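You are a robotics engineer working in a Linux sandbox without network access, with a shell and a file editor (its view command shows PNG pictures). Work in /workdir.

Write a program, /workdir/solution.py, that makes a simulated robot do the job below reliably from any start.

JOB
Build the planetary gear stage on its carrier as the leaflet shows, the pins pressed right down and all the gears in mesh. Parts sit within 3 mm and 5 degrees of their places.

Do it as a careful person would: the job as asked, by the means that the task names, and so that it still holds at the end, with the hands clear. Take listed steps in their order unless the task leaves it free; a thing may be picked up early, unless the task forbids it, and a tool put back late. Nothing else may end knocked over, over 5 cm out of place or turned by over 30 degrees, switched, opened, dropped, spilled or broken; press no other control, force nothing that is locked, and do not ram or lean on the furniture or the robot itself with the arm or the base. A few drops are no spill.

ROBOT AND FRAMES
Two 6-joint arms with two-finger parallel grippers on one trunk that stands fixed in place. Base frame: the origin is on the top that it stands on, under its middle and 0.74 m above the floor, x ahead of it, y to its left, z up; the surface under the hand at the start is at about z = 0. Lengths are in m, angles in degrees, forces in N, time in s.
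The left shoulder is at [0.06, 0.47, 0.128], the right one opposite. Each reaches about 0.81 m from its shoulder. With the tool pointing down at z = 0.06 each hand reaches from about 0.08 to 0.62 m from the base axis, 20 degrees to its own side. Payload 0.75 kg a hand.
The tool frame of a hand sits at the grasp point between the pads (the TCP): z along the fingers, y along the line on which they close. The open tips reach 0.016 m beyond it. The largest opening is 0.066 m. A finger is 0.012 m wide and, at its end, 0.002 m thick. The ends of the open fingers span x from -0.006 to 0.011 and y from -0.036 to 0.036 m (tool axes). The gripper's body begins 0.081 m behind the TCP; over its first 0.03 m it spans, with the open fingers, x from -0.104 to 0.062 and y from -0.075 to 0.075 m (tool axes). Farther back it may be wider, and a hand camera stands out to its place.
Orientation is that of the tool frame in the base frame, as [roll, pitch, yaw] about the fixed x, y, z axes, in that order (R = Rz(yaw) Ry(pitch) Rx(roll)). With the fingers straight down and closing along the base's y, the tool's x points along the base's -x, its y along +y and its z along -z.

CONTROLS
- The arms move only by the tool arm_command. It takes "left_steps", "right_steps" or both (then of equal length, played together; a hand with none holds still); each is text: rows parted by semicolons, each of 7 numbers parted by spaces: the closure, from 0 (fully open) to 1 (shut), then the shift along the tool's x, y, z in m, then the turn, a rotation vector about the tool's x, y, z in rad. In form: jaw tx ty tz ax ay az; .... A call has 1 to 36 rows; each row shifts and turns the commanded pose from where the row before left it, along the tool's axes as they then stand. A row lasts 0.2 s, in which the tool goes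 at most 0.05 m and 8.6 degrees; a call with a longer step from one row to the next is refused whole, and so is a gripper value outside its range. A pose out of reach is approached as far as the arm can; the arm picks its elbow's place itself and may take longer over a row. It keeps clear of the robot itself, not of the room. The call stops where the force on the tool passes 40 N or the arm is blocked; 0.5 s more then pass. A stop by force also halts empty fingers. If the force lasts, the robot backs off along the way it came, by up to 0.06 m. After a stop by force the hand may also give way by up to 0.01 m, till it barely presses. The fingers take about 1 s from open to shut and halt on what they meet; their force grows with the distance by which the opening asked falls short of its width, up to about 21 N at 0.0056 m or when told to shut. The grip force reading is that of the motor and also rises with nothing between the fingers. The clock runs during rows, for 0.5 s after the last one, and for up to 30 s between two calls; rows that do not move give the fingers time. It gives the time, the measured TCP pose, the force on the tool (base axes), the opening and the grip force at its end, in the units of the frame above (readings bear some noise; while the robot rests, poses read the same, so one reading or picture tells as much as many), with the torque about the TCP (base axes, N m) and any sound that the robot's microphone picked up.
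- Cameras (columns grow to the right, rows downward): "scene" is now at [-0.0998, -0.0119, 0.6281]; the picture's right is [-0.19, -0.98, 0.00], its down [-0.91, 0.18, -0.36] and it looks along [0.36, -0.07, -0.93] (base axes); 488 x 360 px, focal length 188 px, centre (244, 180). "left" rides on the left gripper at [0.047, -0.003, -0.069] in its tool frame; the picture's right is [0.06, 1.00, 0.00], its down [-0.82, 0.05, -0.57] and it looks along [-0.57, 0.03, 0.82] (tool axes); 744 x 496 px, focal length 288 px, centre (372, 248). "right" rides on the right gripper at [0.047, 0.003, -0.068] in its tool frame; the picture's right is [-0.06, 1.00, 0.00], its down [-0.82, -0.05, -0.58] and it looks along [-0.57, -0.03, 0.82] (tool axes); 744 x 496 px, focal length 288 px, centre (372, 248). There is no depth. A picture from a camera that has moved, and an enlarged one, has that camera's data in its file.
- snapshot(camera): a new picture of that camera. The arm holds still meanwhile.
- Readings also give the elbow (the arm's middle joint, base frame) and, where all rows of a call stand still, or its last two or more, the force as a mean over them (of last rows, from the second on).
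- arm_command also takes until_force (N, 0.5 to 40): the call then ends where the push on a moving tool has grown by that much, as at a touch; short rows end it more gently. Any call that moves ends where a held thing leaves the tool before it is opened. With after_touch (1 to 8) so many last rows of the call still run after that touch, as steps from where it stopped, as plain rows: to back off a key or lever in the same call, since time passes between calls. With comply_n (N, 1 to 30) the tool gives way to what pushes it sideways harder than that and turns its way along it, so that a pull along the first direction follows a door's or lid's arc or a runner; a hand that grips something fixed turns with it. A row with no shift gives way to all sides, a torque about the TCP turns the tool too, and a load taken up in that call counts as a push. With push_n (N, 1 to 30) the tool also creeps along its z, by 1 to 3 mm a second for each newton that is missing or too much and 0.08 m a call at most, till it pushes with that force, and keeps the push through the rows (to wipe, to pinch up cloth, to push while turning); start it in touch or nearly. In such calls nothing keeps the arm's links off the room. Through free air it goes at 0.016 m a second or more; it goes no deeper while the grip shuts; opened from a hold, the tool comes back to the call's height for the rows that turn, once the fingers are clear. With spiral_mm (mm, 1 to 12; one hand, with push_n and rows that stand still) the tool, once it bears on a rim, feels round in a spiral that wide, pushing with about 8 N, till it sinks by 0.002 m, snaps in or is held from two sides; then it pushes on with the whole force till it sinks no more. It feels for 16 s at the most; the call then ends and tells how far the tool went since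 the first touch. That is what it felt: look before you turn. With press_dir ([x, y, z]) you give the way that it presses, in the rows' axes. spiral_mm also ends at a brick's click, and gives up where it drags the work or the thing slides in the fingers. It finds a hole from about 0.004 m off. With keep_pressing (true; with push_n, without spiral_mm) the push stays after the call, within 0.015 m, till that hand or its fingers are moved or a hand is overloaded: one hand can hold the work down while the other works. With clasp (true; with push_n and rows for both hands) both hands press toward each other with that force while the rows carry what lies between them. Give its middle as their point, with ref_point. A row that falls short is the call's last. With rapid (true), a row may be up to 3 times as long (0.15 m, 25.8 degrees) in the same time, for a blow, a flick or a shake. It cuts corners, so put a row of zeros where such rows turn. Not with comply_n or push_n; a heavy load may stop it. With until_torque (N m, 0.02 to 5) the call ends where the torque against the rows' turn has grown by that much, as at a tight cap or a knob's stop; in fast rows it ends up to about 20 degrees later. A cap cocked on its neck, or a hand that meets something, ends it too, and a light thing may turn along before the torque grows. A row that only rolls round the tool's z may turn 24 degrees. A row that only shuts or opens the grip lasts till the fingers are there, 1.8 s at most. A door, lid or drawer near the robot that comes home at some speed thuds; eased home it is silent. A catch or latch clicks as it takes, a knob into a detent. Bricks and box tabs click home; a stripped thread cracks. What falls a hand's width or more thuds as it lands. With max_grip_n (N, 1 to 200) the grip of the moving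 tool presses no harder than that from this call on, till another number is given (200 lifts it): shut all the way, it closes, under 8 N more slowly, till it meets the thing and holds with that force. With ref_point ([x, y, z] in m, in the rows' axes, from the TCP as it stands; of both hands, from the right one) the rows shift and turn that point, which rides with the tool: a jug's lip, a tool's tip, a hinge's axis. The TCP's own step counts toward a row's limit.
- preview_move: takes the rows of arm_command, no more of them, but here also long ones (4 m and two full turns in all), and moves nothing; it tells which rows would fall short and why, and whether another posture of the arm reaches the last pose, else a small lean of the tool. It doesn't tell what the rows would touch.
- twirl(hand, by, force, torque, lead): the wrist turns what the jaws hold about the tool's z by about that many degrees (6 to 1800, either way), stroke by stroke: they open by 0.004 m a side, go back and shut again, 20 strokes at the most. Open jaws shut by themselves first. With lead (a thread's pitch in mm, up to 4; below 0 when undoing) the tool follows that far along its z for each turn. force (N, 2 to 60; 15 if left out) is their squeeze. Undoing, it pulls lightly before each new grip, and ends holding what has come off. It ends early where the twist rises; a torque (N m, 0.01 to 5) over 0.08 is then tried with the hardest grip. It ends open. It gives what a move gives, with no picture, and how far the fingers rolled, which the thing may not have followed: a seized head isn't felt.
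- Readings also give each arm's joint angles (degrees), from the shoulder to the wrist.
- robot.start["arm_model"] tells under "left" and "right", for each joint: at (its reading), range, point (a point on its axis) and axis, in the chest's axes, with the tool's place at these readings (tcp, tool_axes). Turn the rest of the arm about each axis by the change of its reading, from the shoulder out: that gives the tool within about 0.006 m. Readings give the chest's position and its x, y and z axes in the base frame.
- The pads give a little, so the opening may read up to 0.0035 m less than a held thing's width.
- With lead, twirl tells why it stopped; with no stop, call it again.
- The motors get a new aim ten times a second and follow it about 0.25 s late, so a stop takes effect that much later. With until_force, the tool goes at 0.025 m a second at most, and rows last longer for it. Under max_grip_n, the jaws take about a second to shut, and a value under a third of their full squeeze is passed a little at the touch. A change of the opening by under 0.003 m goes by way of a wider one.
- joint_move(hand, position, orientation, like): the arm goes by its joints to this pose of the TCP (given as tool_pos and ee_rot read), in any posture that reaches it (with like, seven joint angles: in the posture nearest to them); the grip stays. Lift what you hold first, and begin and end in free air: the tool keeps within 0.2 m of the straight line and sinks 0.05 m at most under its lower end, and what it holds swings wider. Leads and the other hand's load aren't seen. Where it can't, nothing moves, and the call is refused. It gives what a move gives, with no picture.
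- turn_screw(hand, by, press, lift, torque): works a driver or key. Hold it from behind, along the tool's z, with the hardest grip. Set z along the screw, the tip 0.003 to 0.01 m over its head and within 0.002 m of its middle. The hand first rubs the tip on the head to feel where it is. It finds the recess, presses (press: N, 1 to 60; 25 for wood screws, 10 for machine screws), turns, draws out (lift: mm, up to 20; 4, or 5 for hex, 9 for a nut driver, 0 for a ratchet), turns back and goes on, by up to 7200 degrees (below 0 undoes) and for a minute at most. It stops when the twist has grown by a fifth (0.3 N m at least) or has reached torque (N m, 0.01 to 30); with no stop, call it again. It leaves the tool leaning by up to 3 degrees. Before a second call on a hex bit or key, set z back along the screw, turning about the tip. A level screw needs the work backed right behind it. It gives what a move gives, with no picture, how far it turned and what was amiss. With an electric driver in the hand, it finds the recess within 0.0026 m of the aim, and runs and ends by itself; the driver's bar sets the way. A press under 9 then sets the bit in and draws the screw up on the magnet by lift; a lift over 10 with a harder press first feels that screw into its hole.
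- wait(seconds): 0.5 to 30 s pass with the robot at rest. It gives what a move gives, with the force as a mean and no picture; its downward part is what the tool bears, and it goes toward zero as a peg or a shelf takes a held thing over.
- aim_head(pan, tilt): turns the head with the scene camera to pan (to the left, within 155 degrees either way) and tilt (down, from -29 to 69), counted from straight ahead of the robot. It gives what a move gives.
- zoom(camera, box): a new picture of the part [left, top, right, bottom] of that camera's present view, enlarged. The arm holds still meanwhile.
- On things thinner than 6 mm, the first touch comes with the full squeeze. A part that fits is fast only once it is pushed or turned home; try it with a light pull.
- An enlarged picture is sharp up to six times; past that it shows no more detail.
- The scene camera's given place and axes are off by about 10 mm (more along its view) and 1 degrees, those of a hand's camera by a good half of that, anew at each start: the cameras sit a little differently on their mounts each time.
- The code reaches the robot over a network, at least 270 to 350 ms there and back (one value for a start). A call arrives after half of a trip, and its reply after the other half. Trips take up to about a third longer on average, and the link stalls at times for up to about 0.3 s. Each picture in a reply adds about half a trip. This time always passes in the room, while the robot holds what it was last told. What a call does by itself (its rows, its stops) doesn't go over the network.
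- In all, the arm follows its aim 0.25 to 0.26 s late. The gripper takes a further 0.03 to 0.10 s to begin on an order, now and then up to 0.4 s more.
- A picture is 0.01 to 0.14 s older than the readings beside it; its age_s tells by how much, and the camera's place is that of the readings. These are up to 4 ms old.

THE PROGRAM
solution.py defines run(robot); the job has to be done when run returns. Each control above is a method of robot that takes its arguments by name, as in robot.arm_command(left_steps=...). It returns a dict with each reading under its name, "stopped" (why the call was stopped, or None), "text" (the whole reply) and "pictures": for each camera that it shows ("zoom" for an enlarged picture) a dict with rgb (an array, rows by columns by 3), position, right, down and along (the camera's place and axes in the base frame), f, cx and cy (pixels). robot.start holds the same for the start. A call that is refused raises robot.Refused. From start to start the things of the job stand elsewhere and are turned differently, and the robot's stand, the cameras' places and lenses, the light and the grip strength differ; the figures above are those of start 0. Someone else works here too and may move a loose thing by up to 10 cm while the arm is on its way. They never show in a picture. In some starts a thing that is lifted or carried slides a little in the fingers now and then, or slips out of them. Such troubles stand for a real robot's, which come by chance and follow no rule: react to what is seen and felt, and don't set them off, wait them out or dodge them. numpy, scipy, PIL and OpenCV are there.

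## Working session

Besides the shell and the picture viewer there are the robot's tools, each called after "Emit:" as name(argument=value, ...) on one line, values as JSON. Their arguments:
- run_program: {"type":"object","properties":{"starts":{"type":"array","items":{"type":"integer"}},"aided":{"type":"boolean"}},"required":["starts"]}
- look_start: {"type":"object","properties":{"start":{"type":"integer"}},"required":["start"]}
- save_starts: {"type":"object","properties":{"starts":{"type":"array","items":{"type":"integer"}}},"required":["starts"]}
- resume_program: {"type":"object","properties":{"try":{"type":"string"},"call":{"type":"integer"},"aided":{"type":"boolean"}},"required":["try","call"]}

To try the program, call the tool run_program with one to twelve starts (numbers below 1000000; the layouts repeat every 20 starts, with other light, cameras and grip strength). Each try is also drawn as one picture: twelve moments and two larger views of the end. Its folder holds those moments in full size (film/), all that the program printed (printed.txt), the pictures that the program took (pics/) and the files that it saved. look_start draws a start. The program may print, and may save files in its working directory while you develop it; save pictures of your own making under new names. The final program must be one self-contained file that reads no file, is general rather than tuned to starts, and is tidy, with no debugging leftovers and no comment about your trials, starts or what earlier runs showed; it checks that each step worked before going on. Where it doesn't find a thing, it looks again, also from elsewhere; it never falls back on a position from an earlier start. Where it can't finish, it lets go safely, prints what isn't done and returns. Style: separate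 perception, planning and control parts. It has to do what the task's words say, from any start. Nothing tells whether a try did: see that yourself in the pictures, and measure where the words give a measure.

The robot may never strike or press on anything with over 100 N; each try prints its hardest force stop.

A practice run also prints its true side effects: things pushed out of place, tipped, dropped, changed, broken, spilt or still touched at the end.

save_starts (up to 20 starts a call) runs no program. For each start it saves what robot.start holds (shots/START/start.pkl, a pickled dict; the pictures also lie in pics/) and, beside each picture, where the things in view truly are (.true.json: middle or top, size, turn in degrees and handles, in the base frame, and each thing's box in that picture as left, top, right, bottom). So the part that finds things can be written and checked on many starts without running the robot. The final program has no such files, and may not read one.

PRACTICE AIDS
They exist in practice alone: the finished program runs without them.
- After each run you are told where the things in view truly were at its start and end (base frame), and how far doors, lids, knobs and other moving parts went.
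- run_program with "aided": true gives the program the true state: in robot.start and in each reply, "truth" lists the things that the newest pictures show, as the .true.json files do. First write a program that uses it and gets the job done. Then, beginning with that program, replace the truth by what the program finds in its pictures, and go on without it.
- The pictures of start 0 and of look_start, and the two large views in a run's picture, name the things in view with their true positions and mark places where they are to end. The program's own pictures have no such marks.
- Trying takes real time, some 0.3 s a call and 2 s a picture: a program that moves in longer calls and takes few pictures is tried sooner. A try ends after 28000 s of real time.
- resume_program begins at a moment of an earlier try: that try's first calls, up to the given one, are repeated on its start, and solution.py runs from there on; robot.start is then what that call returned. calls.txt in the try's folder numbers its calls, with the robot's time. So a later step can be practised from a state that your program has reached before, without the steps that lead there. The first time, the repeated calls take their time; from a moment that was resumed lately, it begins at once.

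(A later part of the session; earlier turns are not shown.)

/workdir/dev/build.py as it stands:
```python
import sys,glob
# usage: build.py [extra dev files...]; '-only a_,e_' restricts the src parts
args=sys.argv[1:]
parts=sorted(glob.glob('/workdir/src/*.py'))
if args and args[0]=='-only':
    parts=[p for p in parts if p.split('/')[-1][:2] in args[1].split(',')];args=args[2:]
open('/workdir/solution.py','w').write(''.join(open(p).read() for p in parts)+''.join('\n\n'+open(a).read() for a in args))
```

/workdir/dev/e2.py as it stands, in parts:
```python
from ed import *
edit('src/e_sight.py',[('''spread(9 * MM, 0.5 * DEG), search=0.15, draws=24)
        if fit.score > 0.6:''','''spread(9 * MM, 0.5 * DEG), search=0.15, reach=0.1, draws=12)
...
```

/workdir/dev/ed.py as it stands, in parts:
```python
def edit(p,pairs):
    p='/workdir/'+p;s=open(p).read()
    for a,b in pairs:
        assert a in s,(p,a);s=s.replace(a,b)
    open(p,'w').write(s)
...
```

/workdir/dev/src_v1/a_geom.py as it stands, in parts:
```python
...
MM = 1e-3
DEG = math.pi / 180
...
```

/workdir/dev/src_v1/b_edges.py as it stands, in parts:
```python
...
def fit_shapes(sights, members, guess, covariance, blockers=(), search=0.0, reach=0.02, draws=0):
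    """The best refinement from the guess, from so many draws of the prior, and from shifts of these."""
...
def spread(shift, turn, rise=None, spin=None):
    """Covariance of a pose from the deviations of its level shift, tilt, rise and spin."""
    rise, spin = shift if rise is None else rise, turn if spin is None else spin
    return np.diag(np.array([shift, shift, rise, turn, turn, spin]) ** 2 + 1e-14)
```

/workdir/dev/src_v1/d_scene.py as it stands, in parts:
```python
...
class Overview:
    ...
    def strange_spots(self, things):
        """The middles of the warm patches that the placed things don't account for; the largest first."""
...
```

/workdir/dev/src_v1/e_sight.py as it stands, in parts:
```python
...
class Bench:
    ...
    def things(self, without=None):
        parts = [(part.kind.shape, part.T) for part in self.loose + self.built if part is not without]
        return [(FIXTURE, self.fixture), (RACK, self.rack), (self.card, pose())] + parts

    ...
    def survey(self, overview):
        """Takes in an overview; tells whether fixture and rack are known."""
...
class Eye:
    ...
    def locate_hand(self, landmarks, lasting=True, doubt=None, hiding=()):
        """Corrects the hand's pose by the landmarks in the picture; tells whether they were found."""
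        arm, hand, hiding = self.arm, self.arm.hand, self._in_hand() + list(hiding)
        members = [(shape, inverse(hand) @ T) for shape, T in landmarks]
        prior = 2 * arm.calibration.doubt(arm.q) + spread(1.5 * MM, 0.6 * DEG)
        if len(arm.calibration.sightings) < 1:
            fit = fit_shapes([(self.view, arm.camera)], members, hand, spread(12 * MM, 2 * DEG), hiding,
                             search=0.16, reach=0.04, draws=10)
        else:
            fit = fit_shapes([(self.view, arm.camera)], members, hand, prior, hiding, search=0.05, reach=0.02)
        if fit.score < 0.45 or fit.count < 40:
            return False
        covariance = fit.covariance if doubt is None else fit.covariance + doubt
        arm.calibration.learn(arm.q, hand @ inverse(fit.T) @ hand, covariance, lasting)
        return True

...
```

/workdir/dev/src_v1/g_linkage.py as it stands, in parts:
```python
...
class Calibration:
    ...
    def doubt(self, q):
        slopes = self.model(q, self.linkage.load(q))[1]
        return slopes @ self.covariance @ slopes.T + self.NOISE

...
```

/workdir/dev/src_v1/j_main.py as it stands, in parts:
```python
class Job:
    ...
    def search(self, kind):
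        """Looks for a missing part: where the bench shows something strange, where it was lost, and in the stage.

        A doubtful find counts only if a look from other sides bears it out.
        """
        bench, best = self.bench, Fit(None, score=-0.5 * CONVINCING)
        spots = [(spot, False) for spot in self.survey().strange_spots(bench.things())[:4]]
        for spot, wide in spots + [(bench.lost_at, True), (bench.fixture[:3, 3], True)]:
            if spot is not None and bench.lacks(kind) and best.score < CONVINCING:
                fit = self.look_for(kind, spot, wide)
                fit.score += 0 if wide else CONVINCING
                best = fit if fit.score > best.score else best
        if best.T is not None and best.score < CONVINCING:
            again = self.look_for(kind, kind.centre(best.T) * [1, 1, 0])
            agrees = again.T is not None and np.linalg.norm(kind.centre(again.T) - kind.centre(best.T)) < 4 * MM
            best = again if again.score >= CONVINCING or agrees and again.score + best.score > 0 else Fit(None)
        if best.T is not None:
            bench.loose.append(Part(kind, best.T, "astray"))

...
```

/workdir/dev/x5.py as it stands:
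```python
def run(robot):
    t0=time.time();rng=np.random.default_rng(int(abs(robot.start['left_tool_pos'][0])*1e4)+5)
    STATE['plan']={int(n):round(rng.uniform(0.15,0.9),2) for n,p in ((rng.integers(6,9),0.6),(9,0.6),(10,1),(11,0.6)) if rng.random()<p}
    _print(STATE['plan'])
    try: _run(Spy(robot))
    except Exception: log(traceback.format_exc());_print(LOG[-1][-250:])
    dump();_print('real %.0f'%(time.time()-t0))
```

```bash
cd /workdir; cat src/a_geom.py; cat src/h_arm.py
```

```text
"""Builds the planetary gear stage on its carrier: pins, bushes, planets, ring, sun and top plate.

Perception fits edge models of the things to the cameras' pictures: the head camera finds them on the
bench, and the hands' cameras measure each part, its seat in the fingers and its place in the stage.
Planning chooses arm, grasp and route, clear of everything that is known. Control calibrates each arm
on the fixture, poises a part over its guides, feels it down and checks by sight that it sits.
A part that has gone missing is looked for, stood up if it has toppled, and fitted anew.
"""

import itertools
import math

import cv2
import numpy as np
from scipy.ndimage import median_filter
from scipy.spatial import ConvexHull
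from scipy.spatial.transform import Rotation

MM = 1e-3
DEG = math.pi / 180
UP = np.array([0.0, 0.0, 1.0])


# ======================================================================================
# Geometry: poses are 4 x 4 matrices, lengths are in metres, angles in radians
# ======================================================================================

def rot(vector):
    return cv2.Rodrigues(np.array(vector, float).reshape(3, 1))[0]


def about_y(a):
    c, s = math.cos(a), math.sin(a)
    return np.array([[c, 0, s], [0, 1, 0], [-s, 0, c]])


def about_z(a):
    c, s = math.cos(a), math.sin(a)
    return np.array([[c, -s, 0], [s, c, 0], [0, 0, 1]])


def rotvec(matrix):
    return Rotation.from_matrix(matrix[:3, :3]).as_rotvec()


def pose(position=(0, 0, 0), rotation=None):
    T = np.eye(4)
    T[:3, 3] = position
    if rotation is not None:
        T[:3, :3] = rotation
    return T


def upright(x, y, z=0.0, yaw=0.0):
    return pose((x, y, z), about_z(yaw))


def inverse(T):
    return pose(-T[:3, :3].T @ T[:3, 3], T[:3, :3].T)


def carry(T, points):
    return np.asarray(points, float) @ T[:3, :3].T + T[:3, 3]


def nudged(T, step):
    """T shifted by step[:3] and turned about its own origin by step[3:], both in the outer frame."""
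    return pose(T[:3, 3] + step[:3], rot(step[3:]) @ T[:3, :3])


def difference(A, B):
    """The step that nudges B to A."""
    return np.r_[A[:3, 3] - B[:3, 3], rotvec(A[:3, :3] @ B[:3, :3].T)]


def raised(T, height):
    return nudged(T, np.r_[UP * height, 0, 0, 0])


def unit(v):
    return v / np.maximum(np.linalg.norm(v, axis=-1, keepdims=True), 1e-12)


def heading(angle):
    return np.array([math.cos(angle), math.sin(angle), 0.0])


def bearing(v):
    return math.atan2(v[1], v[0])


def wrap(angle, period=2 * math.pi):
    return (angle + period / 2) % period - period / 2


def lean(T):
    """Angle between the z axis of a pose and the vertical."""
    return math.acos(np.clip(T[2, 2], -1, 1))


def turn_between(a, b):
    axis = np.cross(a, b)
    return rot(unit(axis) * math.atan2(np.linalg.norm(axis), a @ b))


def levelled(T, height=0.0):
    """The upright pose that shares with T the point at this height on its axis."""
    R = turn_between(T[:3, 2], UP) @ T[:3, :3]
    return pose(carry(T, UP * height) - UP * height, R)


def ease(share):
    return 0.5 - 0.5 * math.cos(math.pi * share)


# ======================================================================================
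# Control: moving a soft arm whose joints stick
# ======================================================================================

class Trouble(Exception):
    """A step didn't work out."""


class Arm:
    """One arm, moved by its joints. Poses of the hand are true ones, by the arm's calibration.

    A joint moves only once its command leads it by more than its friction takes up, so the arm
    keeps track of each joint's lead, and turns it round at once where the joint is to turn round.
    """

    SAG = np.array([0, -0.17, -0.15, 0, 0, 0]) * DEG                  # per N m of load
    FRICTION = np.array([0.19, 0.26, 0.08, 0.19, 0.21, 0.18]) * DEG
    FRICTION_PER_LOAD = np.array([0, 0.07, 0.08, 0, 0, 0]) * DEG
    STIFFNESS = np.array([200.0, 140, 100, 30, 37, 10])             # N m / rad
    ROW_SHIFT, ROW_TURN, ROWS = 0.045, 8 * DEG, 36

    def __init__(self, robot, name):
        self.robot, self.name = robot, name
        shoulder = np.array(robot.start["arm_model"][name]["point"][1]) + robot.start["chest position"]
        self.linkage = Linkage(shoulder)
        self.calibration = Calibration(self.linkage)
        self.lead, self.closure = np.zeros(6), 0.0
        self.heard = ""
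        self.part = self.grip = None        # the held part, and its pose in the hand
        self._read(robot.start)
        self.first_view = View(robot.start["pictures"][name])
        self.reported_mount = inverse(self.linkage.forward(self.q)) @ self.first_view.reported
        self.mount = self.reported_mount

    def _read(self, reply):
        rotation = Rotation.from_euler("xyz", reply[self.name + "_ee_rot"], degrees=True).as_matrix()
        self.q = self.linkage.joints(pose(reply[self.name + "_tool_pos"], rotation))
        self.width, self.force = reply[self.name + "_gripper_width"], np.array(reply[self.name + "_force"])

    @property
    def hand(self):
        return self.calibration.hand(self.q)

    @property
    def camera(self):
        return self.hand @ self.mount

    def _friction(self, q):
        return self.FRICTION + self.FRICTION_PER_LOAD * np.abs(self.linkage.load(q))

    def _balance(self, q):
        """The command that holds the arm at q with no help from friction."""
        return q + self.SAG * self.linkage.load(q)

    def _rows(self, commands):
        rows = []
        for a, b in zip(commands, commands[1:]):
            step = difference(self.linkage.forward(b), self.linkage.forward(a))
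            length = max(np.linalg.norm(step[:3]) / self.ROW_SHIFT, np.linalg.norm(step[3:]) / self.ROW_TURN)
            parts = int(1.1 * length) + 1
            poses = [self.linkage.forward(a + (b - a) * k / parts) for k in range(parts + 1)]
            for step in (inverse(A) @ B for A, B in zip(poses, poses[1:])):
                rows.append(" ".join(f"{value:.6f}" for value in (self.closure, *step[:3, 3], *rotvec(step))))
        return rows

    def _send(self, commands):
        """Plays joint commands from the present one on; tells whether all were played."""
        rows = self._rows([self._balance(self.q) + self.lead] + list(commands))
        calls = -(-len(rows) // self.ROWS)
        for k in range(calls):
            steps = "; ".join(rows[k * len(rows) // calls:(k + 1) * len(rows) // calls])
            reply = self.robot.arm_command(**{self.name + "_steps": steps})
            self._read(reply)
            self.heard += str(reply.get("heard", ""))
            if reply["stopped"] or any("out of reach" in key for key in reply):
                self.lead = -self.SAG * self.linkage.load(self.q)
                return False
        self.lead = commands[-1] - self._balance(self.q)
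        return True

    def follow(self, path, push=None):
        """Goes through joint readings, a row for each; push holds the force to bear down with at each."""
        if not len(path):
            return True
        commands, start, way = [], self.q, np.zeros(6)
        for k, (before, q) in enumerate(zip([start] + list(path), path)):
            way = np.clip(way + (q - before) / self._friction(q) * 2, -1, 1)
            way[1] = way[1] if push is None else 1
            commands.append(self._balance(q) + way * self._friction(q))
            if push is not None:
                point = PAD if self.part is None else self.grip[:3, 3]
                commands[-1] -= push[k] * self.linkage.jacobian(q, point)[2] / self.STIFFNESS
        if not self._send(commands + commands[-1:]):
            return False
        if push is None:
            friction = self._friction(self.q)
            due = np.where(np.abs(way) > 0.99, way * friction, np.clip(self.lead, -friction, friction))
            self.lead += (0.6 if np.abs(self.q - start).max() > 5 * DEG else 0.35) * (due - self.lead)
        return True

    def line(self, T, pace=0.02, start=None):
        """Joint readings along the straight line to T, with a gentle start and end."""
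        start = self.hand if start is None else start
        step = difference(T, start)
        length = max(np.linalg.norm(step[:3]), np.linalg.norm(step[3:]) / (250 * DEG))
        count = math.ceil(1.5 * length / pace - 1e-3)
        return [self.calibration.joints(nudged(start, step * ease((k + 1) / count))) for k in range(count)]

    def swing(self, a, b):
        """Joint readings on the even way from a to b."""
        pace = np.array([3, 3, 3, 4, 4, 5]) * DEG * (1 if self.part is None else 0.7)
        count = math.ceil((np.abs(b - a) / pace).max() - 0.05)
        return [a + (b - a) * ease((k + 1) / count) for k in range(count)]

    def move(self, T, pace=0.02):
        return self.follow(self.line(T, pace))

    def set_fingers(self, width):
        self.closure = float(np.clip(1 - width / WIDEST, 0, 1))
        return self._send([self._balance(self.q) + self.lead] * 2)

    def miss(self, T, point):
        """What is left between hand and T, at a point of the hand, once the shoulder alone has levelled them.

        Also gives the turn of the shoulder that this takes, and the joints' effect on the point.
        """
        q = self.q.copy()
        for _ in range(3):
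            hand = self.calibration.hand(q)
            slopes = self.linkage.jacobian(q, point)
            error = np.r_[carry(T, point) - carry(hand, point), rotvec(T @ inverse(hand))]
            q[1] += error[2] / slopes[2, 1]
        return error, q[1] - self.q[1], slopes

    def poise(self, T, point, height, tolerance, spin=1.0 * DEG, tries=8):
        """Comes to rest some height over T, so that lowering the shoulder alone brings a point home.

        Large errors go to the whole arm; small ones go to the wrist, which moves more finely.
        """
        over = carry(self.hand, point)[2] - carry(T, point)[2]
        if tries and np.linalg.norm(difference(T, self.hand)[3:]) > 4 * DEG:
            self.move(raised(T, max(over, height)), 0.008)
        if tries and over > height + 8 * MM:
            self.move(raised(T, height + 2 * MM), 0.004)
        for left in range(tries, -1, -1):
            error, turn, slopes = self.miss(T, point)
            rise = -turn * slopes[2, 1] - height
            off, tilt = np.linalg.norm(error[:2]), np.linalg.norm(error[3:5])
            height_suits = -max(0.4 * height, 1 * MM) < rise < max(height, 1 * MM)
            if off < tolerance and tilt < 0.8 * DEG and abs(error[5]) < spin and height_suits:
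                return True
            if not left:
                break
            step, fine = np.zeros(6), [1, 3, 4, 5]
            weights = np.r_[[1 / (0.1 * MM)] * 3, [1 / DEG] * 2, 1 / spin]
            step[fine] = np.linalg.lstsq(slopes[:, fine] * weights[:, None], error * weights, rcond=None)[0]
            if np.linalg.norm((error - slopes @ step)[3:5]) > 0.6 * DEG:
                step = np.linalg.solve(slopes, error)
            step[1] = 0 if height_suits and not step[2] else step[1] + turn + height / slopes[2, 1]
            slight = 0.3 * tolerance / self.linkage.HAND
            step[np.abs(step) < [0.03 * DEG, 0, 0.03 * DEG, slight, slight, 0.2 * DEG]] = 0
            if not self.follow([self.q + step]):
                return False
        return False

    def dip(self, T, point):
        """Lowers a point of the hand to its height at T by the shoulder alone."""
        turn = self.miss(T, point)[1]
        shares = (0.25, 0.45, 0.6, 0.72, 0.82, 0.91, 1)
        return self.follow([self.q + np.eye(6)[1] * turn * share for share in shares], np.zeros(len(shares)))

    def lower(self, T, force=0.0):
        """Goes slowly down to T, and bears on it with a force."""
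        path = self.line(T, 0.005) + [self.calibration.joints(T)]
        return self.follow(path, force * np.linspace(0, 1, len(path)) ** 2)

    def wriggle(self, T, point, force, shift, turn):
        """Bears down while the wrist takes a point of the hand round its place at T, and turns it to and fro."""
        hand = self.hand
        error = np.r_[carry(T, point) - carry(hand, point), rotvec(T @ inverse(hand))]
        slopes = self.linkage.jacobian(self.q, point)[:, 3:]
        weights = np.array([1 / (0.3 * MM), 1 / (0.3 * MM), 0, 1 / DEG, 1 / DEG, 1 / DEG])
        gain = np.linalg.pinv(slopes * weights[:, None]) * weights
        path = []
        for share in np.linspace(0, 1, 20):
            circle = shift * math.sqrt(math.sin(math.pi * share)) * heading(4 * math.pi * share)
            sway = np.r_[circle, 0, 0, turn * math.sin(2 * math.pi * share)]
            path.append(self.q + np.r_[0, 0, 0, gain @ (error + sway)])
        return self.follow(path, force * np.minimum(np.linspace(0.25, 5, len(path)), 1))

    def look(self, box=None):
        """A picture of the hand's camera, or of a box in it; the joint readings are brought up to date."""
        reply = self.robot.snapshot(camera=self.name) if box is None else self.robot.zoom(camera=self.name, box=box)
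        view = View(next(iter(reply["pictures"].values())))
        command = self._balance(self.q) + self.lead
        self.q = self.linkage.joints(view.reported @ inverse(self.reported_mount))
        self.lead = command - self._balance(self.q)
        return view
```

```bash
cd /workdir/dev; cat > /tmp/e.py <<'EOF'
from ed import *
edit('src/e_sight.py',[('''        prior = 2 * arm.calibration.doubt(arm.q) + spread(1.5 * MM, 0.6 * DEG)
        if len(arm.calibration.sightings) < 1:
            fit = fit_shapes([(self.view, arm.camera)], members, hand, spread(12 * MM, 2 * DEG), hiding,
                             search=0.16, reach=0.04, draws=10)
        else:
            fit = fit_shapes([(self.view, arm.camera)], members, hand, prior, hiding, search=0.05, reach=0.02)
''','''        sights, prior = [(self.view, arm.camera)], 2 * arm.calibration.doubt(arm.q) + spread(1.5 * MM, 0.6 * DEG)
        if not arm.calibration.sightings:
            fit = fit_shapes(sights, members, hand, spread(12 * MM, 2 * DEG), hiding, search=0.16, reach=0.04, draws=10)
        else:
            fit = fit_shapes(sights, members, hand, prior, hiding, search=0.05, reach=0.02)
            if fit.score < 0.55:
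                wider = fit_shapes(sights, members, hand, prior, hiding, search=0.1, reach=0.02, draws=6)
                fit = wider if wider.score > fit.score + 0.08 else fit
''')])
edit('src/j_main.py',[('''        spots = [(spot, False) for spot in self.survey().strange_spots(bench.things())[:4]]
''','''        spots = [(spot, bool(kind.wall)) for spot in self.survey().strange_spots(bench.things())[:4]]
''')])
EOF
PYTHONPATH=. python3 /tmp/e.py; cd ..; awk 'length>120' src/*.py; cat src/b_edges.py | sed -n 200,342p; cat dev/trace.py | head -120
```

```text
    def __len__(self):
        return len(self.points)

    def find_edges(self, reach):
        """Looks across every sample for edges within reach (pixels); keeps the best few."""
        step = max(0.5, reach / 14)
        blur = 0.8 if step < 0.9 else 1.5 if step < 1.8 else 3.0
        s = np.arange(-reach - step, reach + 1.5 * step, step)
        spots = self.pixels[:, None] + s[None, :, None] * self.normals[:, None]
        g = self.view.edge_strength(spots, self.normals, self.looks, blur)
        left, mid, right = g[:, :-2], g[:, 1:-1], g[:, 2:]
        peak = (mid > left) & (mid >= right) & self.view.contains(spots[:, 1:-1], 1)
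        offset = s[1:-1] + step * 0.5 * (left - right) / np.minimum(left - 2 * mid + right, -1e-9)
        quality = np.where(peak, saturate(mid), 0)
        best = np.argsort(-quality, axis=1)[:, :4]
        self.offsets, self.quality = np.take_along_axis(offset, best, 1), np.take_along_axis(quality, best, 1)

    def misfit(self, moved, spread):
        """Distance from each moved sample to its likeliest edge, and how much to trust that edge."""
        gap = self.offsets - ((self.view.pixels(moved) - self.pixels) * self.normals).sum(1)[:, None]
        trust = self.quality / (1 + (gap / spread) ** 2) ** 2
        best = trust.argmax(1)[:, None]
        return np.take_along_axis(gap, best, 1)[:, 0], np.take_along_axis(trust, best, 1)[:, 0]

    def slopes(self, moved):
        """Change of each sample's pixel across its edge with its position."""
        flat = moved[:, :2] / moved[:, 2:]
        return np.c_[self.normals, -(self.normals * flat).sum(1)] * self.view.f / moved[:, 2:]

    def match(self, turns, shifts, blur):
        """How well the outline lies on the picture's edges after each of some rigid motions."""
        use = slice(None, None, 1 + len(self) // 100)
        moved = np.moveaxis(self.points[use] @ np.swapaxes(turns, -1, -2) + shifts[:, None], 0, 1)
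        g = self.view.edge_strength(self.view.pixels(moved), self.normals[use], self.looks[use], blur)
        return self.weights[use] @ saturate(g) / self.weights[use].sum()

    def best_shifts(self, reach, keep):
        """The shifts of the whole outline, in pixels, that lay it best on the picture's edges."""
        step = max(1.0, reach / 22)
        blur = 0.8 if step < 1.2 else 1.5 if step < 2.6 else 3.0
        s = np.arange(-reach, reach + step / 2, step)
        shifts = np.stack(np.meshgrid(s, s), -1).reshape(-1, 2)
        use = slice(None, None, 1 + len(self) // 198)
        g = self.view.edge_strength(self.pixels[use, None] + shifts, self.normals[use], self.looks[use], blur)
        return shifts[highest_peaks(self.weights[use] @ saturate(g), keep)]


class Fit:
    """A fitted pose with its covariance, the share of its edges that were found, and their count."""

    def __init__(self, T, covariance=None, score=0.0, count=0):
        self.T, self.covariance, self.score, self.count = T, covariance, score, count


def outline_in(view, camera, members, T, blockers):
    back = inverse(camera)
    return Outline(view, [(shape, back @ T @ P) for shape, P in members],
                   [(shape, back @ P, grow) for shape, P, grow in blockers])


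def refine(sights, members, start, guess, covariance, blockers, reaches):
    """Moves a rigid group of shapes from start onto the edges in sights, which are (view, camera pose).

    members are (shape, pose in the group); guess and covariance are the prior on the group's pose;
    blockers are (shape, pose, margin) of things that only hide; reaches are angles at the camera.
    """
    prior = np.linalg.inv(covariance)
    T = start
    for reach in reaches:
        outlines = [(outline_in(view, camera, members, T, blockers), camera) for view, camera in sights]
        if min(len(o) for o, _ in outlines) < 10:
            return Fit(guess, covariance)
        for o, _ in outlines:
            o.find_edges(max(reach * o.view.f, 2.5))
        undo = inverse(T)
        for share in (0.7, 0.5, 0.35, 0.25, 0.25):
            information, pull = prior.copy(), prior @ difference(guess, T)
            for o, camera in outlines:
                width = max(share * reach * o.view.f, 0.8)
                moved = carry(inverse(camera) @ T @ undo @ camera, o.points)
                gap, trust = o.misfit(moved, width)
                slope = o.slopes(moved) @ camera[:3, :3].T
                rows = np.c_[slope, np.cross(carry(camera, moved) - T[:3, 3], slope)]
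                weighted = rows.T * (trust * o.weights / width ** 2)
                information += weighted @ rows
                pull += weighted @ gap
            T = nudged(T, np.linalg.solve(information, pull))
    scores = []
    for o, camera in outlines:
        trust = o.misfit(carry(inverse(camera) @ T @ undo @ camera, o.points), max(2.0, o.view.f / 300))[1]
        scores.append(np.average(trust, weights=o.weights))
    return Fit(T, np.linalg.inv(information), min(scores), min(o.weights.sum() for o, _ in outlines))


def shifted_starts(view, camera, members, start, covariance, blockers, search, keep):
    """Poses near start whose outlines, shifted across the view by up to search, match it best."""
    outline = outline_in(view, camera, members, start, blockers)
    if len(outline) < 10:
        return []
    slope = outline.slopes(outline.points) @ camera[:3, :3].T
    rows = np.c_[slope, np.cross(carry(camera, outline.points) - start[:3, 3], slope)]
    gain = np.linalg.solve(np.linalg.inv(covariance) + rows.T @ rows / 100, rows.T / 100)
    return [nudged(start, gain @ (outline.normals @ shift)) for shift in outline.best_shifts(search * view.f, keep)]


def shake(sights, members, T, blockers):
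    """The pose near T that matches the sights best among ever closer random ones, and how well it does."""
    rng = np.random.default_rng(0)
    outlines = [(outline_in(view, camera, members, T, blockers), inverse(camera)) for view, camera in sights]
    if min(len(outline) for outline, _ in outlines) < TELLING:
        return T, 0.0
    along = unit(T[:3, 3] - sights[0][1][:3, 3])
    best = np.zeros(6)
    for size, blur in ((1, 1.5), (0.6, 1.5), (0.3, 0.8)):
        steps = rng.standard_normal((250, 6)) * np.repeat([1.2 * MM, 4 * DEG], 3)
        steps[:, :3] += np.outer(rng.standard_normal(250), 4 * MM * along)
        steps = np.vstack([best, best + size * steps])
        turns = Rotation.from_rotvec(steps[:, 3:]).as_matrix()
        scores = 0
        for outline, back in outlines:
            seen, middle = back[:3, :3] @ turns @ back[:3, :3].T, carry(back, T[:3, 3])
            scores += outline.match(seen, middle - seen @ middle + steps[:, :3] @ back[:3, :3].T, blur)
        best = steps[scores.argmax()]
    return nudged(T, best), scores.max() / len(sights)


def fit_shapes(sights, members, guess, covariance, blockers=(), search=0.0, reach=0.02, draws=0):
    """The best refinement from the guess, from so many draws of the prior, and from shifts of these."""
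    reaches = [r for r in (reach, reach / 2, reach / 4) if r > 0.006] + [0.005, 0.004]
    steps = np.random.default_rng(0).standard_normal((draws // 2, 6)) @ np.linalg.cholesky(covariance).T
    starts = [guess] + [nudged(guess, sign * step) for step in steps for sign in (1, -1)]
    if search:
        starts = [guess] + [T for start in starts for T in shifted_starts(
            *sights[0], members, start, covariance, blockers, search, 2 if draws else 4)]
    fits = [refine(sights, members, start, guess, covariance, blockers, reaches) for start in starts]
    most = max(max(fit.count for fit in fits), 1)
    return max(fits, key=lambda fit: fit.score * math.sqrt(fit.count / most))


def spread(shift, turn, rise=None, spin=None):
    """Covariance of a pose from the deviations of its level shift, tilt, rise and spin."""
    rise, spin = shift if rise is None else rise, turn if spin is None else spin
    return np.diag(np.array([shift, shift, rise, turn, turn, spin]) ** 2 + 1e-14)
import pickle,time,traceback,functools
LOG=[];FITS=[];CALLS=[];STATE={'clock':0,'pic':0,'truth':None}
np.set_printoptions(precision=2,suppress=True,linewidth=220)
def log(*a):
    LOG.append('%6.1f c%d p%d '%(STATE['clock'],len(CALLS),STATE['pic'])+' '.join(str(x) for x in a))
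def mmdeg(d): return np.r_[d[:3]*1e3,d[3:]/DEG]
SHAPES={id(k.shape):k.name for k in(PIN,BUSH,PLANET,RING,SUN,PLATE)};SHAPES.update({id(FIXTURE):'fixture',id(RACK):'rack',id(STAND):'stand'})
class Spy:
    def __init__(s,r): s.r=r;s.start=r.start;s.Refused=r.Refused
    def __getattr__(s,n):
        def f(**k):
            cut=False
            if n=='arm_command' and STATE.get('drop') is not None:
                key=next(iter(k));rows=k[key].split(';')
                if STATE['drop']<len(rows)-1:
                    d=STATE['drop'];op=STATE['open'];rows=rows[:d]+[op+' '+r.split(None,1)[1] for r in rows[d:d+3]];k={key:';'.join(rows)};cut=True;STATE['drop']=None
                else: STATE['drop']=max(STATE['drop']-len(rows),0)
            rep=getattr(s.r,n)(**k)
            if cut: rep=dict(rep,stopped='practice drop: the held thing left the tool');rep[key[:-5]+'gripper_width']=0.0
            STATE['clock']=rep.get('clock',STATE['clock'])
            if rep.get('pictures'): STATE['pic']+=1
            if rep.get('truth'): STATE['truth']=rep['truth']
            CALLS.append((n,k,{a:b for a,b in rep.items() if a!='pictures'}))
            if rep.get('stopped'): log('STOPPED',rep['stopped'])
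            for w in('heard','left the tool','short'):
                if w in rep.get('text',''): log('TEXT',[l[:160] for l in rep['text'].split('\n') if w in l][:2]);break
            return rep
        return f
_fit=fit_shapes
def _pack(s): return SHAPES.get(id(s)) or dict(s.__dict__)
_View=View.__init__
VIEWS=[]
def _vi(self,p):
    _View(self,p);self.n=len(VIEWS);VIEWS.append({k:(cv2.imencode('.png',np.ascontiguousarray(self.rgb))[1] if k=='rgb' else p[k]) for k in('rgb','position','right','down','along','f','cx','cy')})
View.__init__=_vi
_reduced=View.reduced
def _red(self,f):
    r=_reduced(self,f);VIEWS.pop();r.n=self.n;r.small=f;return r
View.reduced=_red
SHAPES.update({id(k.lying):'lying '+k.name for k in(PIN,BUSH,SUN)})
def fit_shapes(sights,members,guess,covariance,blockers=(),**k):
    f=_fit(sights,members,guess,covariance,blockers,**k);views=[sights[0][0]];camera=sights[0][1]
    if len(sights)==1 and (views[0].size[0]<1100 or _pack(members[0][0])=='stand'):
        FITS.append(dict(view=views[0].n,small=getattr(views[0],'small',None),camera=camera,members=[(_pack(s),T) for s,T in members],guess=guess,cov=covariance,blockers=[(_pack(s),T,m) for s,T,m in blockers],k=k,T=f.T,score=f.score,count=f.count))
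        n=_pack(members[0][0])
        log('  fit#%d v%d'%(len(FITS)-1,views[0].n),n if isinstance(n,str) else 'fingers','%.2f n%d'%(f.score,f.count),mmdeg(difference(f.T,guess)))
    return f
def traced(cls,name,after=None,before=None):
    old=getattr(cls,name)
    def f(self,*a,**k):
        if before: log(name,before(self,*a,**k))
        try: r=old(self,*a,**k)
        except Trouble as t: log(name,'TROUBLE',t);raise
        if after: log(name,'->',after(self,r,*a,**k))
        return r
    setattr(cls,name,f)
def _poise(s,r,T,point,height,*a,**k):
    e,turn,sl=s.miss(T,point);return r,mmdeg(e),'h %.1f'%(-turn*sl[2,1]*1e3),k
traced(Arm,'poise',_poise)
traced(Arm,'set_fingers',lambda s,r,w,**k:'%.1f -> %.1f'%(w*1e3,s.width*1e3))
traced(Arm,'lower',lambda s,r,T,*a:(r,mmdeg(difference(s.hand,T)),s.force))
traced(Arm,'dip',lambda s,r,T,*a:(r,mmdeg(difference(s.hand,T)),s.force))
traced(Worker,'inspect',lambda s,r,p,home:(r,mmdeg(difference(p.T,home))))
traced(Worker,'press',lambda s,r,p:s.arm.heard)
traced(Job,'install',None,lambda s,k,h:(k.name,h[:3,3]*1e3))
traced(Bench,'survey',lambda s,r,o:[(p.kind.name,(p.T[:2,3]*1e3).round().tolist()) for p in s.loose])
traced(Arm,'wriggle',lambda s,r,T,*a:(r,mmdeg(difference(s.hand,T)),s.force))
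traced(Worker,'travel',lambda s,r,g,*a:(s.arm.name,mmdeg(difference(s.arm.hand,g)),'q',(s.arm.q/DEG).round(0)))
traced(Worker,'calibrate',lambda s,r:(s.arm.calibration.values[:8]/DEG,s.arm.calibration.values[8:14]*1e3,s.arm.calibration.values[14:]/DEG))
traced(Worker,'pick',lambda s,r,*a:mmdeg(difference(s.arm.grip,inverse(a[1]))),lambda s,p,G:(s.arm.name,p.kind.name,p.T[:3,3]*1e3,'tilt %.0f'%(180-lean(G)/DEG)))
traced(Worker,'_sight_grip',lambda s,r,*a,**k:('foot',(s.arm.hand@s.arm.grip)[:3,3]*1e3,'lean %.1f'%(lean(s.arm.hand@s.arm.grip)/DEG)))
traced(Eye,'turn_to_mesh',lambda s,r:'%.1f'%(r/DEG))
traced(Eye,'tooth_phase',lambda s,r,k,T:'%s %.0f %.2f'%(k.name,np.angle(r)/DEG,abs(r)))
def _look_for(s,r,kind,spot,wide):
    SEEKS.append(dict(kind=kind.name,spot=spot,wide=wide,view=s.eye.view.n,T=r.T,score=r.score,truth=STATE['truth'],cams=LOOKS[-2:],bench=(s.bench.fixture,s.bench.rack,s.bench.card.__dict__,[(p.kind.name,p.T,p.rest) for p in s.bench.loose],[(p.kind.name,p.T,p.rest) for p in s.bench.built])))
    if r.T is None: return 'nothing',truth_near(spot,0.08)
    m=(r.T@kind.middle)[:3,3];return '%.2f'%r.score,m*1e3,'lean %.0f'%(lean(r.T)/DEG),truth_near(m,0.025)
SEEKS=[];LOOKS=[]
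_look=Eye.look
def _lk(s,*a,**k): _look(s,*a,**k);LOOKS.append((s.view.n,s.arm.camera))
Eye.look=_lk
traced(Worker,'look_for',_look_for,lambda s,k,p,w:(k.name,p*1e3,w))
traced(Worker,'set_down',lambda s,r,*a:(s.bench.loose[-1].T[:3,3]*1e3,lean(s.bench.loose[-1].T)/DEG),lambda s,*a:s.arm.part.kind.name)
traced(Worker,'release',lambda s,r,w:(r.T[:3,3]*1e3,'lean %.1f'%(lean(r.T)/DEG)))
traced(Overview,'strange_spots',lambda s,r,t:np.array(r).reshape(-1,3)[:,:2].round(3).tolist())
traced(Job,'step',lambda s,r,k,home:('TRUTH',home[:3,3]*1e3,[t for t in truth_near(home[:3,3],0.015) if k.name in t[0].replace('planet pin','pin')]),lambda s,k,h:save_state(s,len(s.bench.built)))
_print=print
def print(*a): log('PRINT',*a);_print(*a)
def arm_drop(arm,rows): STATE['drop']=rows;STATE['open']='%.3f'%max(0,1-(arm.part.kind.width+0.014)/WIDEST)
MOVES=[]
_follow=Arm.follow
def _fo(s,path,push=None):
    q0,l0=s.q.copy(),s.lead.copy();r=_follow(s,path,push)
    MOVES.append(dict(arm=s.name,q0=q0,lead0=l0,path=np.array(path),push=push,q1=s.q.copy(),lead1=s.lead.copy(),call=len(CALLS),load=s.part and s.part.kind.name,ok=r));return r
Arm.follow=_fo
def truth_near(p,r=0.03):
    T=STATE['truth'] or []
    if isinstance(T,dict): T=T.get('things',[])
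    return [(t['name'],t['centre'],t.get('tilt'),t.get('foot_top_z')) for t in T if np.linalg.norm(np.array(t['centre'][:2])-p[:2])<r]
def dump():
    open('log.txt','w').write('\n'.join(LOG)+'\n')
    pickle.dump(dict(seeks=SEEKS,fits=FITS,views=VIEWS,calls=CALLS,moves=MOVES),open('trace.pkl','wb'))

KINDS={k.name:k for k in(PIN,BUSH,PLANET,RING,SUN,PLATE)}
def save_state(job,n):
    b=job.bench;P=lambda p:p and (p.kind.name,p.T,p.rest)
    st=dict(n=n,call=len(CALLS),fixture=b.fixture,rack=b.rack,card=b.card.__dict__,loose=[P(p) for p in b.loose],built=[P(p) for p in b.built],workers=[])
    for w in job.workers:
        a=w.arm;fv=a.first_view
        st['workers'].append(dict(parked=w.parked,arm={k:getattr(a,k) for k in('q','width','force','lead','closure','mount','reported_mount','grip')},part=P(a.part),cal={k:v for k,v in a.calibration.__dict__.items() if k!='linkage'}))
    st['start']={k:v for k,v in job.robot.start.items() if k!='truth'};st['start']['pictures']={k:dict(v) for k,v in st['start']['pictures'].items()}
    pickle.dump(st,open('ckpt%s.pkl'%n,'wb'));log('CKPT',n,'call',len(CALLS))
def load_state(robot,path):
    st=pickle.load(open(path,'rb'));spy=Spy(robot);spy.start=st['start'];job=Job(spy);b=job.bench
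    P=lambda p:p and Part(KINDS[p[0]],p[1],p[2])
    b.fixture,b.rack,b.loose,b.built=st['fixture'],st['rack'],[P(p) for p in st['loose']],[P(p) for p in st['built']];b.card.__dict__.update(st['card'])
    for w,s in zip(job.workers,st['workers']):
        w.parked=s['parked'];w.arm.__dict__.update(s['arm']);w.arm.part=P(s['part']);w.arm.calibration.__dict__.update(s['cal'])
    return job,st['n']
```

```bash
cd /workdir; cat src/d_scene.py src/f_plan.py
```

```text
# ======================================================================================
# Perception: finding things in the head camera's view of the bench
# ======================================================================================

BENCH_AREA = np.array([[-0.18, -0.54], [0.43, 0.54]])
ARMS_BACK = -0.07           # behind this x lie the arms' clamps and leads


def stitch(pictures):
    """One picture from enlarged parts of the same view."""
    f = min(p["f"] for p in pictures)
    low = np.min([np.array([-p["cx"], -p["cy"]]) / p["f"] for p in pictures], 0)
    high = np.max([(np.array(p["rgb"].shape[1::-1]) - [p["cx"], p["cy"]]) / p["f"] for p in pictures], 0)
    (width, height), (cx, cy) = ((high - low) * f).astype(int), -low * f
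    rgb = np.empty((height, width, 3), np.uint8)
    rgb[:] = np.median(np.vstack([p["rgb"][::8, ::8, :3].reshape(-1, 3) for p in pictures]), 0)
    for p in pictures:
        s = f / p["f"]
        placing = np.array([[s, 0, cx - 0.5 - s * (p["cx"] - 0.5)], [0, s, cy - 0.5 - s * (p["cy"] - 0.5)]])
        cv2.warpAffine(np.ascontiguousarray(p["rgb"][:, :, :3]), placing, (width, height), rgb,
                       cv2.INTER_LINEAR, cv2.BORDER_TRANSPARENT)
    return dict(pictures[0], rgb=rgb, f=f, cx=cx, cy=cy)


class Overview:
    """A view of the whole bench. Things are sought by their plan and confirmed by their edges."""

    CELL = 2 * MM

    def __init__(self, view):
        eye = pose(view.reported[:3, 3])
        stand = fit_shapes([(view, view.reported)], [(STAND, inverse(eye))], eye, spread(12 * MM, 1.2 * DEG, 16 * MM),
                           search=0.09, reach=0.03, draws=8)
        self.view, self.camera, self.score = view, eye @ inverse(stand.T) @ view.reported, stand.score
        self.grid = np.stack(np.meshgrid(*[np.arange(a, b, self.CELL) for a, b in BENCH_AREA.T], indexing="ij"), -1)
        smooth = cv2.GaussianBlur(view.channels, (0, 0), 1.0)
        smooth[..., 0] = np.log(smooth[..., 0])
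        self.lighter, self.warmer = np.moveaxis(smooth - self.bare_bench(smooth), 2, 0)
        self.foreign = np.clip(np.maximum((self.warmer - 0.02) / 0.06, (-0.3 - self.lighter) / 0.3), 0, 1)

    def bare_bench(self, image):
        """What the image would be with nothing on the bench."""
        middle = self.plan(image, 0)[50:-50, 90:-90]
        coarse = cv2.resize(image, None, fx=0.1, fy=0.1, interpolation=cv2.INTER_AREA)
        usual = np.median(middle, (0, 1))
        coarse[(np.abs(coarse - usual) > [0.4, 0.13]).any(2)] = usual
        return cv2.resize(median_filter(coarse, (15, 15, 1)), image.shape[1::-1])

    def plan(self, image, z):
        """The image as seen from above, for things at the height z."""
        points = np.dstack([self.grid, np.full(self.grid.shape[:2], z)])
        return self.view.sample(image.astype(np.float32), self.view.pixels(carry(inverse(self.camera), points)))

    def likely_places(self, shape, z, yaws, count):
        """Poses at which the shape's section at z lies on something foreign, with bare bench around it."""
        plan = self.plan(self.foreign, z)
        s = np.arange(-50, 51) * self.CELL
        cells = np.stack(np.meshgrid(s, s, [z], indexing="ij"), -1).reshape(-1, 3)
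        scores = []
        for yaw in yaws:
            gap = shape.distance(cells @ about_z(yaw)).reshape(len(s), -1)
            inside, around = gap < 0, (gap > 2 * MM) & (gap < 8 * MM)
            kernel = inside / inside.sum() - 0.7 * around / around.sum()
            scores.append(cv2.filter2D(plan, -1, kernel.astype(np.float32)))
        best = np.max(scores, 0)
        peaks = np.argwhere((best >= cv2.dilate(best, np.ones((11, 11)))) & (best > 0.3))
        peaks = sorted(map(tuple, peaks), key=lambda cell: -best[cell])[:count]
        return [upright(*self.grid[cell], 0, yaws[np.argmax([score[cell] for score in scores])]) for cell in peaks]

    def find(self, members, z, period, count):
        """Fits of a group whose first shape's section at z repeats after the turn period; the best first."""
        yaws = np.arange(0, period, 4 * DEG) if period else [0.0]
        turns = np.arange(0, 6.28, period) if period else [0.0]
        fits = []
        for T in self.likely_places(members[0][0], z, yaws, count):
            guesses = [T @ upright(0, 0, 0, turn) for turn in turns]
            prior = spread(4 * MM, 0.5 * DEG, 2 * MM, 4 * DEG if period else 0)
            fit = max((fit_shapes([(self.view, self.camera)], members, guess, prior, search=0.015, reach=0.008)
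                       for guess in guesses), key=lambda fit: fit.score)
            fits.append(Fit(self.on_bench(fit.T, z), fit.covariance, fit.score, fit.count))
        return sorted(fits, key=lambda fit: -fit.score)

    def on_bench(self, T, z):
        """The upright pose on the bench that looks like T."""
        eye, seen = self.camera[:3, 3], carry(T, UP * z)
        x, y, _ = eye + (seen - eye) * (eye[2] - z) / (eye[2] - seen[2])
        return upright(x, y, 0, bearing(T[:3, 0]))

    def strange_spots(self, things):
        """The middles of the warm patches that the placed things don't account for; the largest first."""
        z, eye = 14 * MM, self.camera[:3, 3]
        strange = (self.plan(self.warmer, z) > 0.05) & (self.grid[..., 0] > ARMS_BACK)
        for shape, T in things + [(STAND, pose())]:
            back, cells = inverse(T), np.c_[self.grid[strange], np.full(strange.sum(), z)]
            ends = cells if shape is FIXTURE else eye + (cells - eye) * eye[2] / (eye[2] - z)
            strange[strange] = ~shape.hides(carry(back, ends), carry(back, eye), 4 * MM)
        strange = cv2.morphologyEx(strange.astype(np.uint8), cv2.MORPH_OPEN, np.ones((3, 3)))
        count, labels = cv2.connectedComponents(strange)
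        patches = sorted((self.grid[labels == k] for k in range(1, count)), key=len, reverse=True)
        return [np.r_[patch.mean(0), 0] for patch in patches if np.ptp(patch, axis=0).max() < 0.15]

    def leaflet(self):
        """A solid around the printed tent card: the large, light patches with much detail on them."""
        light = self.plan((self.warmer > 0.06) & (self.lighter > -0.16), 0) > 0.5
        detail = self.plan(np.linalg.norm(self.view.gradients(0.8)[..., ::2], axis=2) > 0.15, 0)
        card = Shape()
        for contour in cv2.findContours(light.astype(np.uint8), cv2.RETR_EXTERNAL, cv2.CHAIN_APPROX_SIMPLE)[0]:
            hull = cv2.convexHull(contour)[:, 0]
            inside = cv2.erode(cv2.fillConvexPoly(np.zeros(light.shape, np.uint8), hull, 1), np.ones((5, 5))) > 0
            foot = self.grid[hull[:, 1], hull[:, 0]]
            at_border = (np.abs(foot[:, 0, None] - BENCH_AREA[:, 0]) < 0.02).any()
            if at_border and np.ptp(foot[:, 1]) > 0.1 and inside.any() and detail[inside].mean() > 0.06:
                away = np.array([np.sign(foot[:, 0].mean()), 0])
                section = ((0, 0), (0.09, 0.27), (0.2, 0))
                card.block([(*(corner + back * away), z) for corner in foot for back, z in section])
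        return card


# ======================================================================================
# Planning: grasps, places, viewpoints and routes
# ======================================================================================

# Balls round the gripper's rail, its cameras, its body and the wrist: centre and radius in the hand's frame.
GRIPPER = MM * np.array([(0, y, -92, 16) for y in (-60, -30, 0, 30, 60)] + [(32, y, -90, 16) for y in (-32, 32)]
                        + [(47, 0, -80, 16), (-80, 0, -125, 28), (-45, 0, -125, 28)]
                        + [(0, 0, -130, 36), (0, 0, -200, 40)])
YAWS = np.arange(0, 360, 7.5) * DEG
TILTS = np.array([0, 10, -10, 20, -20, 30, -30]) * DEG
STEEP_TILTS = np.array([-40, -47, -54, -61, -68, 47, 54, 61]) * DEG              # for standing a lying part up
SIDE_TILTS = np.array([-90, 90, -70, -110, 110, -130, 130, -145, 145]) * DEG     # for laying a part down


def grasp(kind, yaw, tilt):
    """The hand's pose in the frame of a part that it holds; a steep grasp is nearer to the fingertips."""
    pad = pose((0, kind.wall, kind.grip + FINGERTIP[2] - PAD[2]), about_y(math.pi + tilt))
    return upright(0, 0, 0, yaw) @ pad @ pose(-PAD - UP * (1.5 * MM if abs(tilt) > 35 * DEG else 0))


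def hand_balls(width, kind=None, grip=None):
    """Balls that stand for the hand with its fingers this far apart, and for a part that it holds."""
    balls = [GRIPPER]
    for z in (18, 12, 5, -5, -17, -35, -60):
        corners = finger_corners(width, z * MM).reshape(-1, 3)
        points = np.r_[corners, (corners[[0, 1, 4, 5]] + corners[[2, 3, 6, 7]]) / 2]
        balls.append(np.c_[points, np.full(len(points), (0.5 + 0.05 * (18 - z)) * MM)])
    if kind is not None:
        rim = [kind.radius * heading(a) + UP * z for a in np.arange(0, 360, 15) * DEG for z in (0, kind.height)]
        balls.append(np.c_[carry(grip, rim), np.zeros(len(rim))])
    return np.vstack(balls)


def clearance(balls, solids):
    """The least gap between each set of balls (sets x balls x 4) and the placed solids."""
    flat = balls.reshape(-1, 4)
    gaps = np.min([shape.distance(carry(inverse(T), flat[:, :3])) for shape, T in solids], 0) - flat[:, 3]
    return gaps.reshape(balls.shape[:2]).min(1)


def placed(balls, poses):
    return np.array([np.c_[carry(T, balls[:, :3]), balls[:, 3]] for T in poses])


class Planner:
    def __init__(self, bench):
        self.bench = bench

    def room(self, arm, joints, poses, balls, without=None):
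        """Gaps to the things and the bench top, and to the robot itself, at each of the hand's poses."""
        hand = placed(balls, poses)
        things = np.minimum(clearance(hand, self.bench.things(without)), (hand[..., 2] - hand[..., 3]).min(1))
        chains = [arm.linkage.chain(q) for q in joints]
        forearm = np.array([np.c_[np.linspace(points[2], points[3], 6), [35 * MM] * 6] for _, points, _ in chains])
        as_read = placed(GRIPPER, [T for T, _, _ in chains])
        return things, clearance(np.concatenate([hand, forearm, as_read], 1), [(STAND, pose())])

    def costs(self, arm, poses, width, lift, without=None, overlap=0.0):
        """How ill each pose of the hand suits, when it has to be reached from lift above."""
        costs = np.full(len(poses), np.inf)
        low = np.array([arm.calibration.joints(T, 1) for T in poses])
        high = np.array([arm.calibration.joints(raised(T, lift), 1) for T in poses])
        good = [k for k in range(len(poses)) if arm.linkage.allows(low[k]) and arm.linkage.allows(high[k])]
        if good:
            q, poses = low[good], [poses[k] for k in good]
            things, stand = self.room(arm, q, poses, hand_balls(width), without)
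            stand = np.minimum(stand, self.room(arm, high[good], [raised(T, lift) for T in poses], GRIPPER)[1])
            stretch = np.maximum(55 * DEG - np.minimum(q[:, 2], high[good, 2]), 0) / (12 * DEG)
            cramp = np.maximum(20 * DEG - np.minimum(q - arm.linkage.LOW, arm.linkage.HIGH - q).min(1), 0) / (7 * DEG)
            cost = (np.maximum(4 * MM - things, 0) / (1.5 * MM)) ** 2 + (np.maximum(20 * MM - stand, 0) / (8 * MM)) ** 2
            cost += stretch ** 2 + cramp ** 2 + (q[:, 3] / (45 * DEG)) ** 2 + (q[:, 5] / (120 * DEG)) ** 2
            costs[good] = np.where(np.minimum(things, stand) > -overlap, cost, np.inf)
        return costs

    def pick_costs(self, arm, part, grasps):
        """How ill each grasp suits for picking a part up; after a fall the fingers may graze what it lies on."""
        slack = 3 * MM if part.rest == "astray" else 0
        poses = [raised(part.T @ G, slack) for G in grasps]
        costs = self.costs(arm, poses, part.kind.opening, 0.06, part, slack)
        return (costs + [(T[2, 1] / 0.25) ** 2 for T in poses]
                + 4 * np.linalg.norm((part.T[:3, 3] - arm.linkage.shoulder)[:2]))

    def choose_grasp(self, arms, parts, places, tilts):
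        """The arm, the part and the grasp that suit best both for the pick and for one of the places."""
        kind, best = parts[0].kind, (np.inf, None, None, None)
        for tilt, arm in itertools.product(tilts, arms):
            leaning = (abs(abs(tilt) - abs(tilts[0])) / (10 * DEG)) ** 1.5
            grasps = [grasp(kind, yaw, tilt) for yaw in YAWS]
            picks = [leaning + self.pick_costs(arm, part, grasps) for part in parts if leaning < best[0]]
            if picks and np.min(picks) < best[0]:
                puts = np.min([self.costs(arm, [T @ G for G in grasps], kind.parting, kind.hover) for T in places], 0)
                costs = np.array(picks) + (np.tile(puts.reshape(3, -1).min(0), 3) if kind.period else puts.min())
                if costs.min() < best[0]:
                    part, yaw = np.unravel_index(costs.argmin(), costs.shape)
                    best = (costs.min(), arm, parts[part], grasps[yaw])
        return best[1:]

    def steep_cost(self, arms, part, flip=np.eye(4)):
        """How ill a lying part suits for the grasp that stands it up."""
        grasps = [flip @ grasp(part.kind, yaw, STEEP_TILTS[1]) for yaw in YAWS]
        return min(self.pick_costs(arm, part, grasps).min() for arm in arms)

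    def handier_end_up(self, arms, pin):
        """Of the two like poses of a lying pin, the one whose top is easier to grasp from."""
        flips = [PIN.middle @ pose(rotation=about_y(turn)) @ inverse(PIN.middle) for turn in (0, math.pi)]
        return pin.T @ min(flips, key=lambda flip: self.steep_cost(arms, pin, flip))

    def place_costs(self, arm, poses):
        kind = arm.part.kind
        return self.costs(arm, poses, kind.parting, kind.hover, overlap=4 * MM)

    def choose_place(self, arm, places):
        """The pose of the hand that suits best for bringing its part to one of the places."""
        turns = np.arange(3) * arm.part.kind.period if arm.part.kind.period else YAWS
        poses = [T @ upright(0, 0, 0, turn) @ inverse(arm.grip) for T in places for turn in turns]
        costs = self.place_costs(arm, poses)
        return poses[costs.argmin()] if np.isfinite(costs.min()) else None

    def free_places(self, kind, near):
        """Roomy places on the bench, near a point, for standing a part on."""
        spots = np.array([(x, side * y, 0) for x in np.arange(0.07, 0.33, 0.05)
                          for y in np.arange(0.12, 0.28, 0.05) for side in (-1, 1)])
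        room = self.bench.distance(spots + UP * 7 * MM) - kind.radius
        costs = np.linalg.norm(spots - near, axis=1) - 4 * np.minimum(room, 0.06) + (room < 10 * MM)
        return [pose(spot) for spot in spots[np.argsort(costs)[:8]]]

    def lying_places(self, arms, kind, near):
        """The ways for a part to lie on free places from which it is stood up most easily."""
        poses = [T @ kind.resting(kind.leans[-1], way) @ inverse(kind.middle)
                 for T in self.free_places(kind, near)[:5] for way in YAWS[::6]]
        return sorted(poses, key=lambda T: self.steep_cost(arms, Part(kind, T, "astray")))[:12]

    def viewpoint(self, arm, target, height, turn=0.0):
        """A pose from which the hand's camera shows the target, turned about so much from the arm's line."""
        line = bearing(target - arm.linkage.shoulder)
        choices = [(yaw, tilt) for yaw in np.arange(-90, 91, 15) * DEG for tilt in TILTS[::2]]
        poses = [pose(target, about_z(line + yaw) @ about_y(math.pi + tilt)) @ pose((0.3 * height, 0, -height))
                 for yaw, tilt in choices]
        costs = self.costs(arm, poses, WIDEST, 0.0)
        costs += [((yaw - turn) / (30 * DEG)) ** 2 + (tilt / (15 * DEG)) ** 2 for yaw, tilt in choices]
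        return poses[costs.argmin()] if np.isfinite(costs.min()) else None

    def route(self, arm, goal, margin):
        """Joint readings that take the hand up, across at the lowest clear height, and down to the goal.

        On the way across the arm may tuck itself in, and swerve away from the robot's stand.
        """
        balls = hand_balls(arm.width) if arm.part is None else hand_balls(arm.width, arm.part.kind, arm.grip)
        ends = [arm.hand, goal]
        options = itertools.product(np.arange(0, 0.3, 0.015), (0, 0.05, 0.1, 0.16), (0, 0.04, 0.09))
        for rise, tuck, swerve in sorted(options, key=lambda option: np.dot(option, (1, 0.5, 0.5))):
            height = min(T[2, 3] for T in ends) + rise
            tops = [raised(T, max(height - T[2, 3], 0)) for T in ends]
            outs = [(T[:3, 3] - arm.linkage.shoulder) * [1, 1, 0] for T in tops]
            shifts = [[swerve, 0, 0] - unit(out) * np.clip(np.linalg.norm(out) - 0.25, 0, tuck) for out in outs]
            between = [nudged(T, np.r_[shift, 0, 0, 0]) for T, shift in zip(tops, shifts)]
            stops = [arm.calibration.joints(T, 2) for T in (tops[0], *between, tops[1])]
            if not all(map(arm.linkage.allows, stops)):
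                continue
            across = [q for a, b in zip(stops, stops[1:]) for q in arm.swing(a, b)] or stops[-1:]
            things, stand = self.room(arm, across, [arm.calibration.hand(q) for q in across], balls)
            if things.min() > margin and stand.min() > min(stand[0], stand[-1], 12 * MM) - 2 * MM:
                return arm.line(tops[0]) + across + arm.line(goal, start=tops[1])
        return None
```

```bash
cd /workdir; python3 dev/build.py dev/trace.py dev/x3.py dev/x5.py; python3 -c "import ast;ast.parse(open('solution.py').read())"; ls runs | tail -3; cat dev/ev.sh dev/lg.sh
```

```text
023_start301
023_start309
023_start310
#!/bin/bash
# ev.sh run from_call to_call [extra pattern]
awk -v a=$2 -v b=$3 '{c=substr($2,2)+0; if(c>=a&&c<=b) print}' /workdir/runs/$1/log.txt | grep -E "PRACTICE|STOPPED|TROUBLE|look_for ->|pick '|pick ->|set_down|strange|inspect|press|TEXT${4:+|$4}" | grep -v -E "install TROUBLE|step TROUBLE" | sed 's/array//g; s/  */ /g; s/[()]//g; s/flanged bronze //g; s/planet pin/pin/g; s/^ *[0-9.]* //' | cut -c1-${W:-170}
#!/bin/bash
# lg.sh run pattern before after
grep -m${5:-1} -B$3 -A$4 -E "$2" /workdir/runs/$1/log.txt | sed 's/array//g; s/  */ /g; s/[()]//g' | cut -c1-${W:-150}
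```

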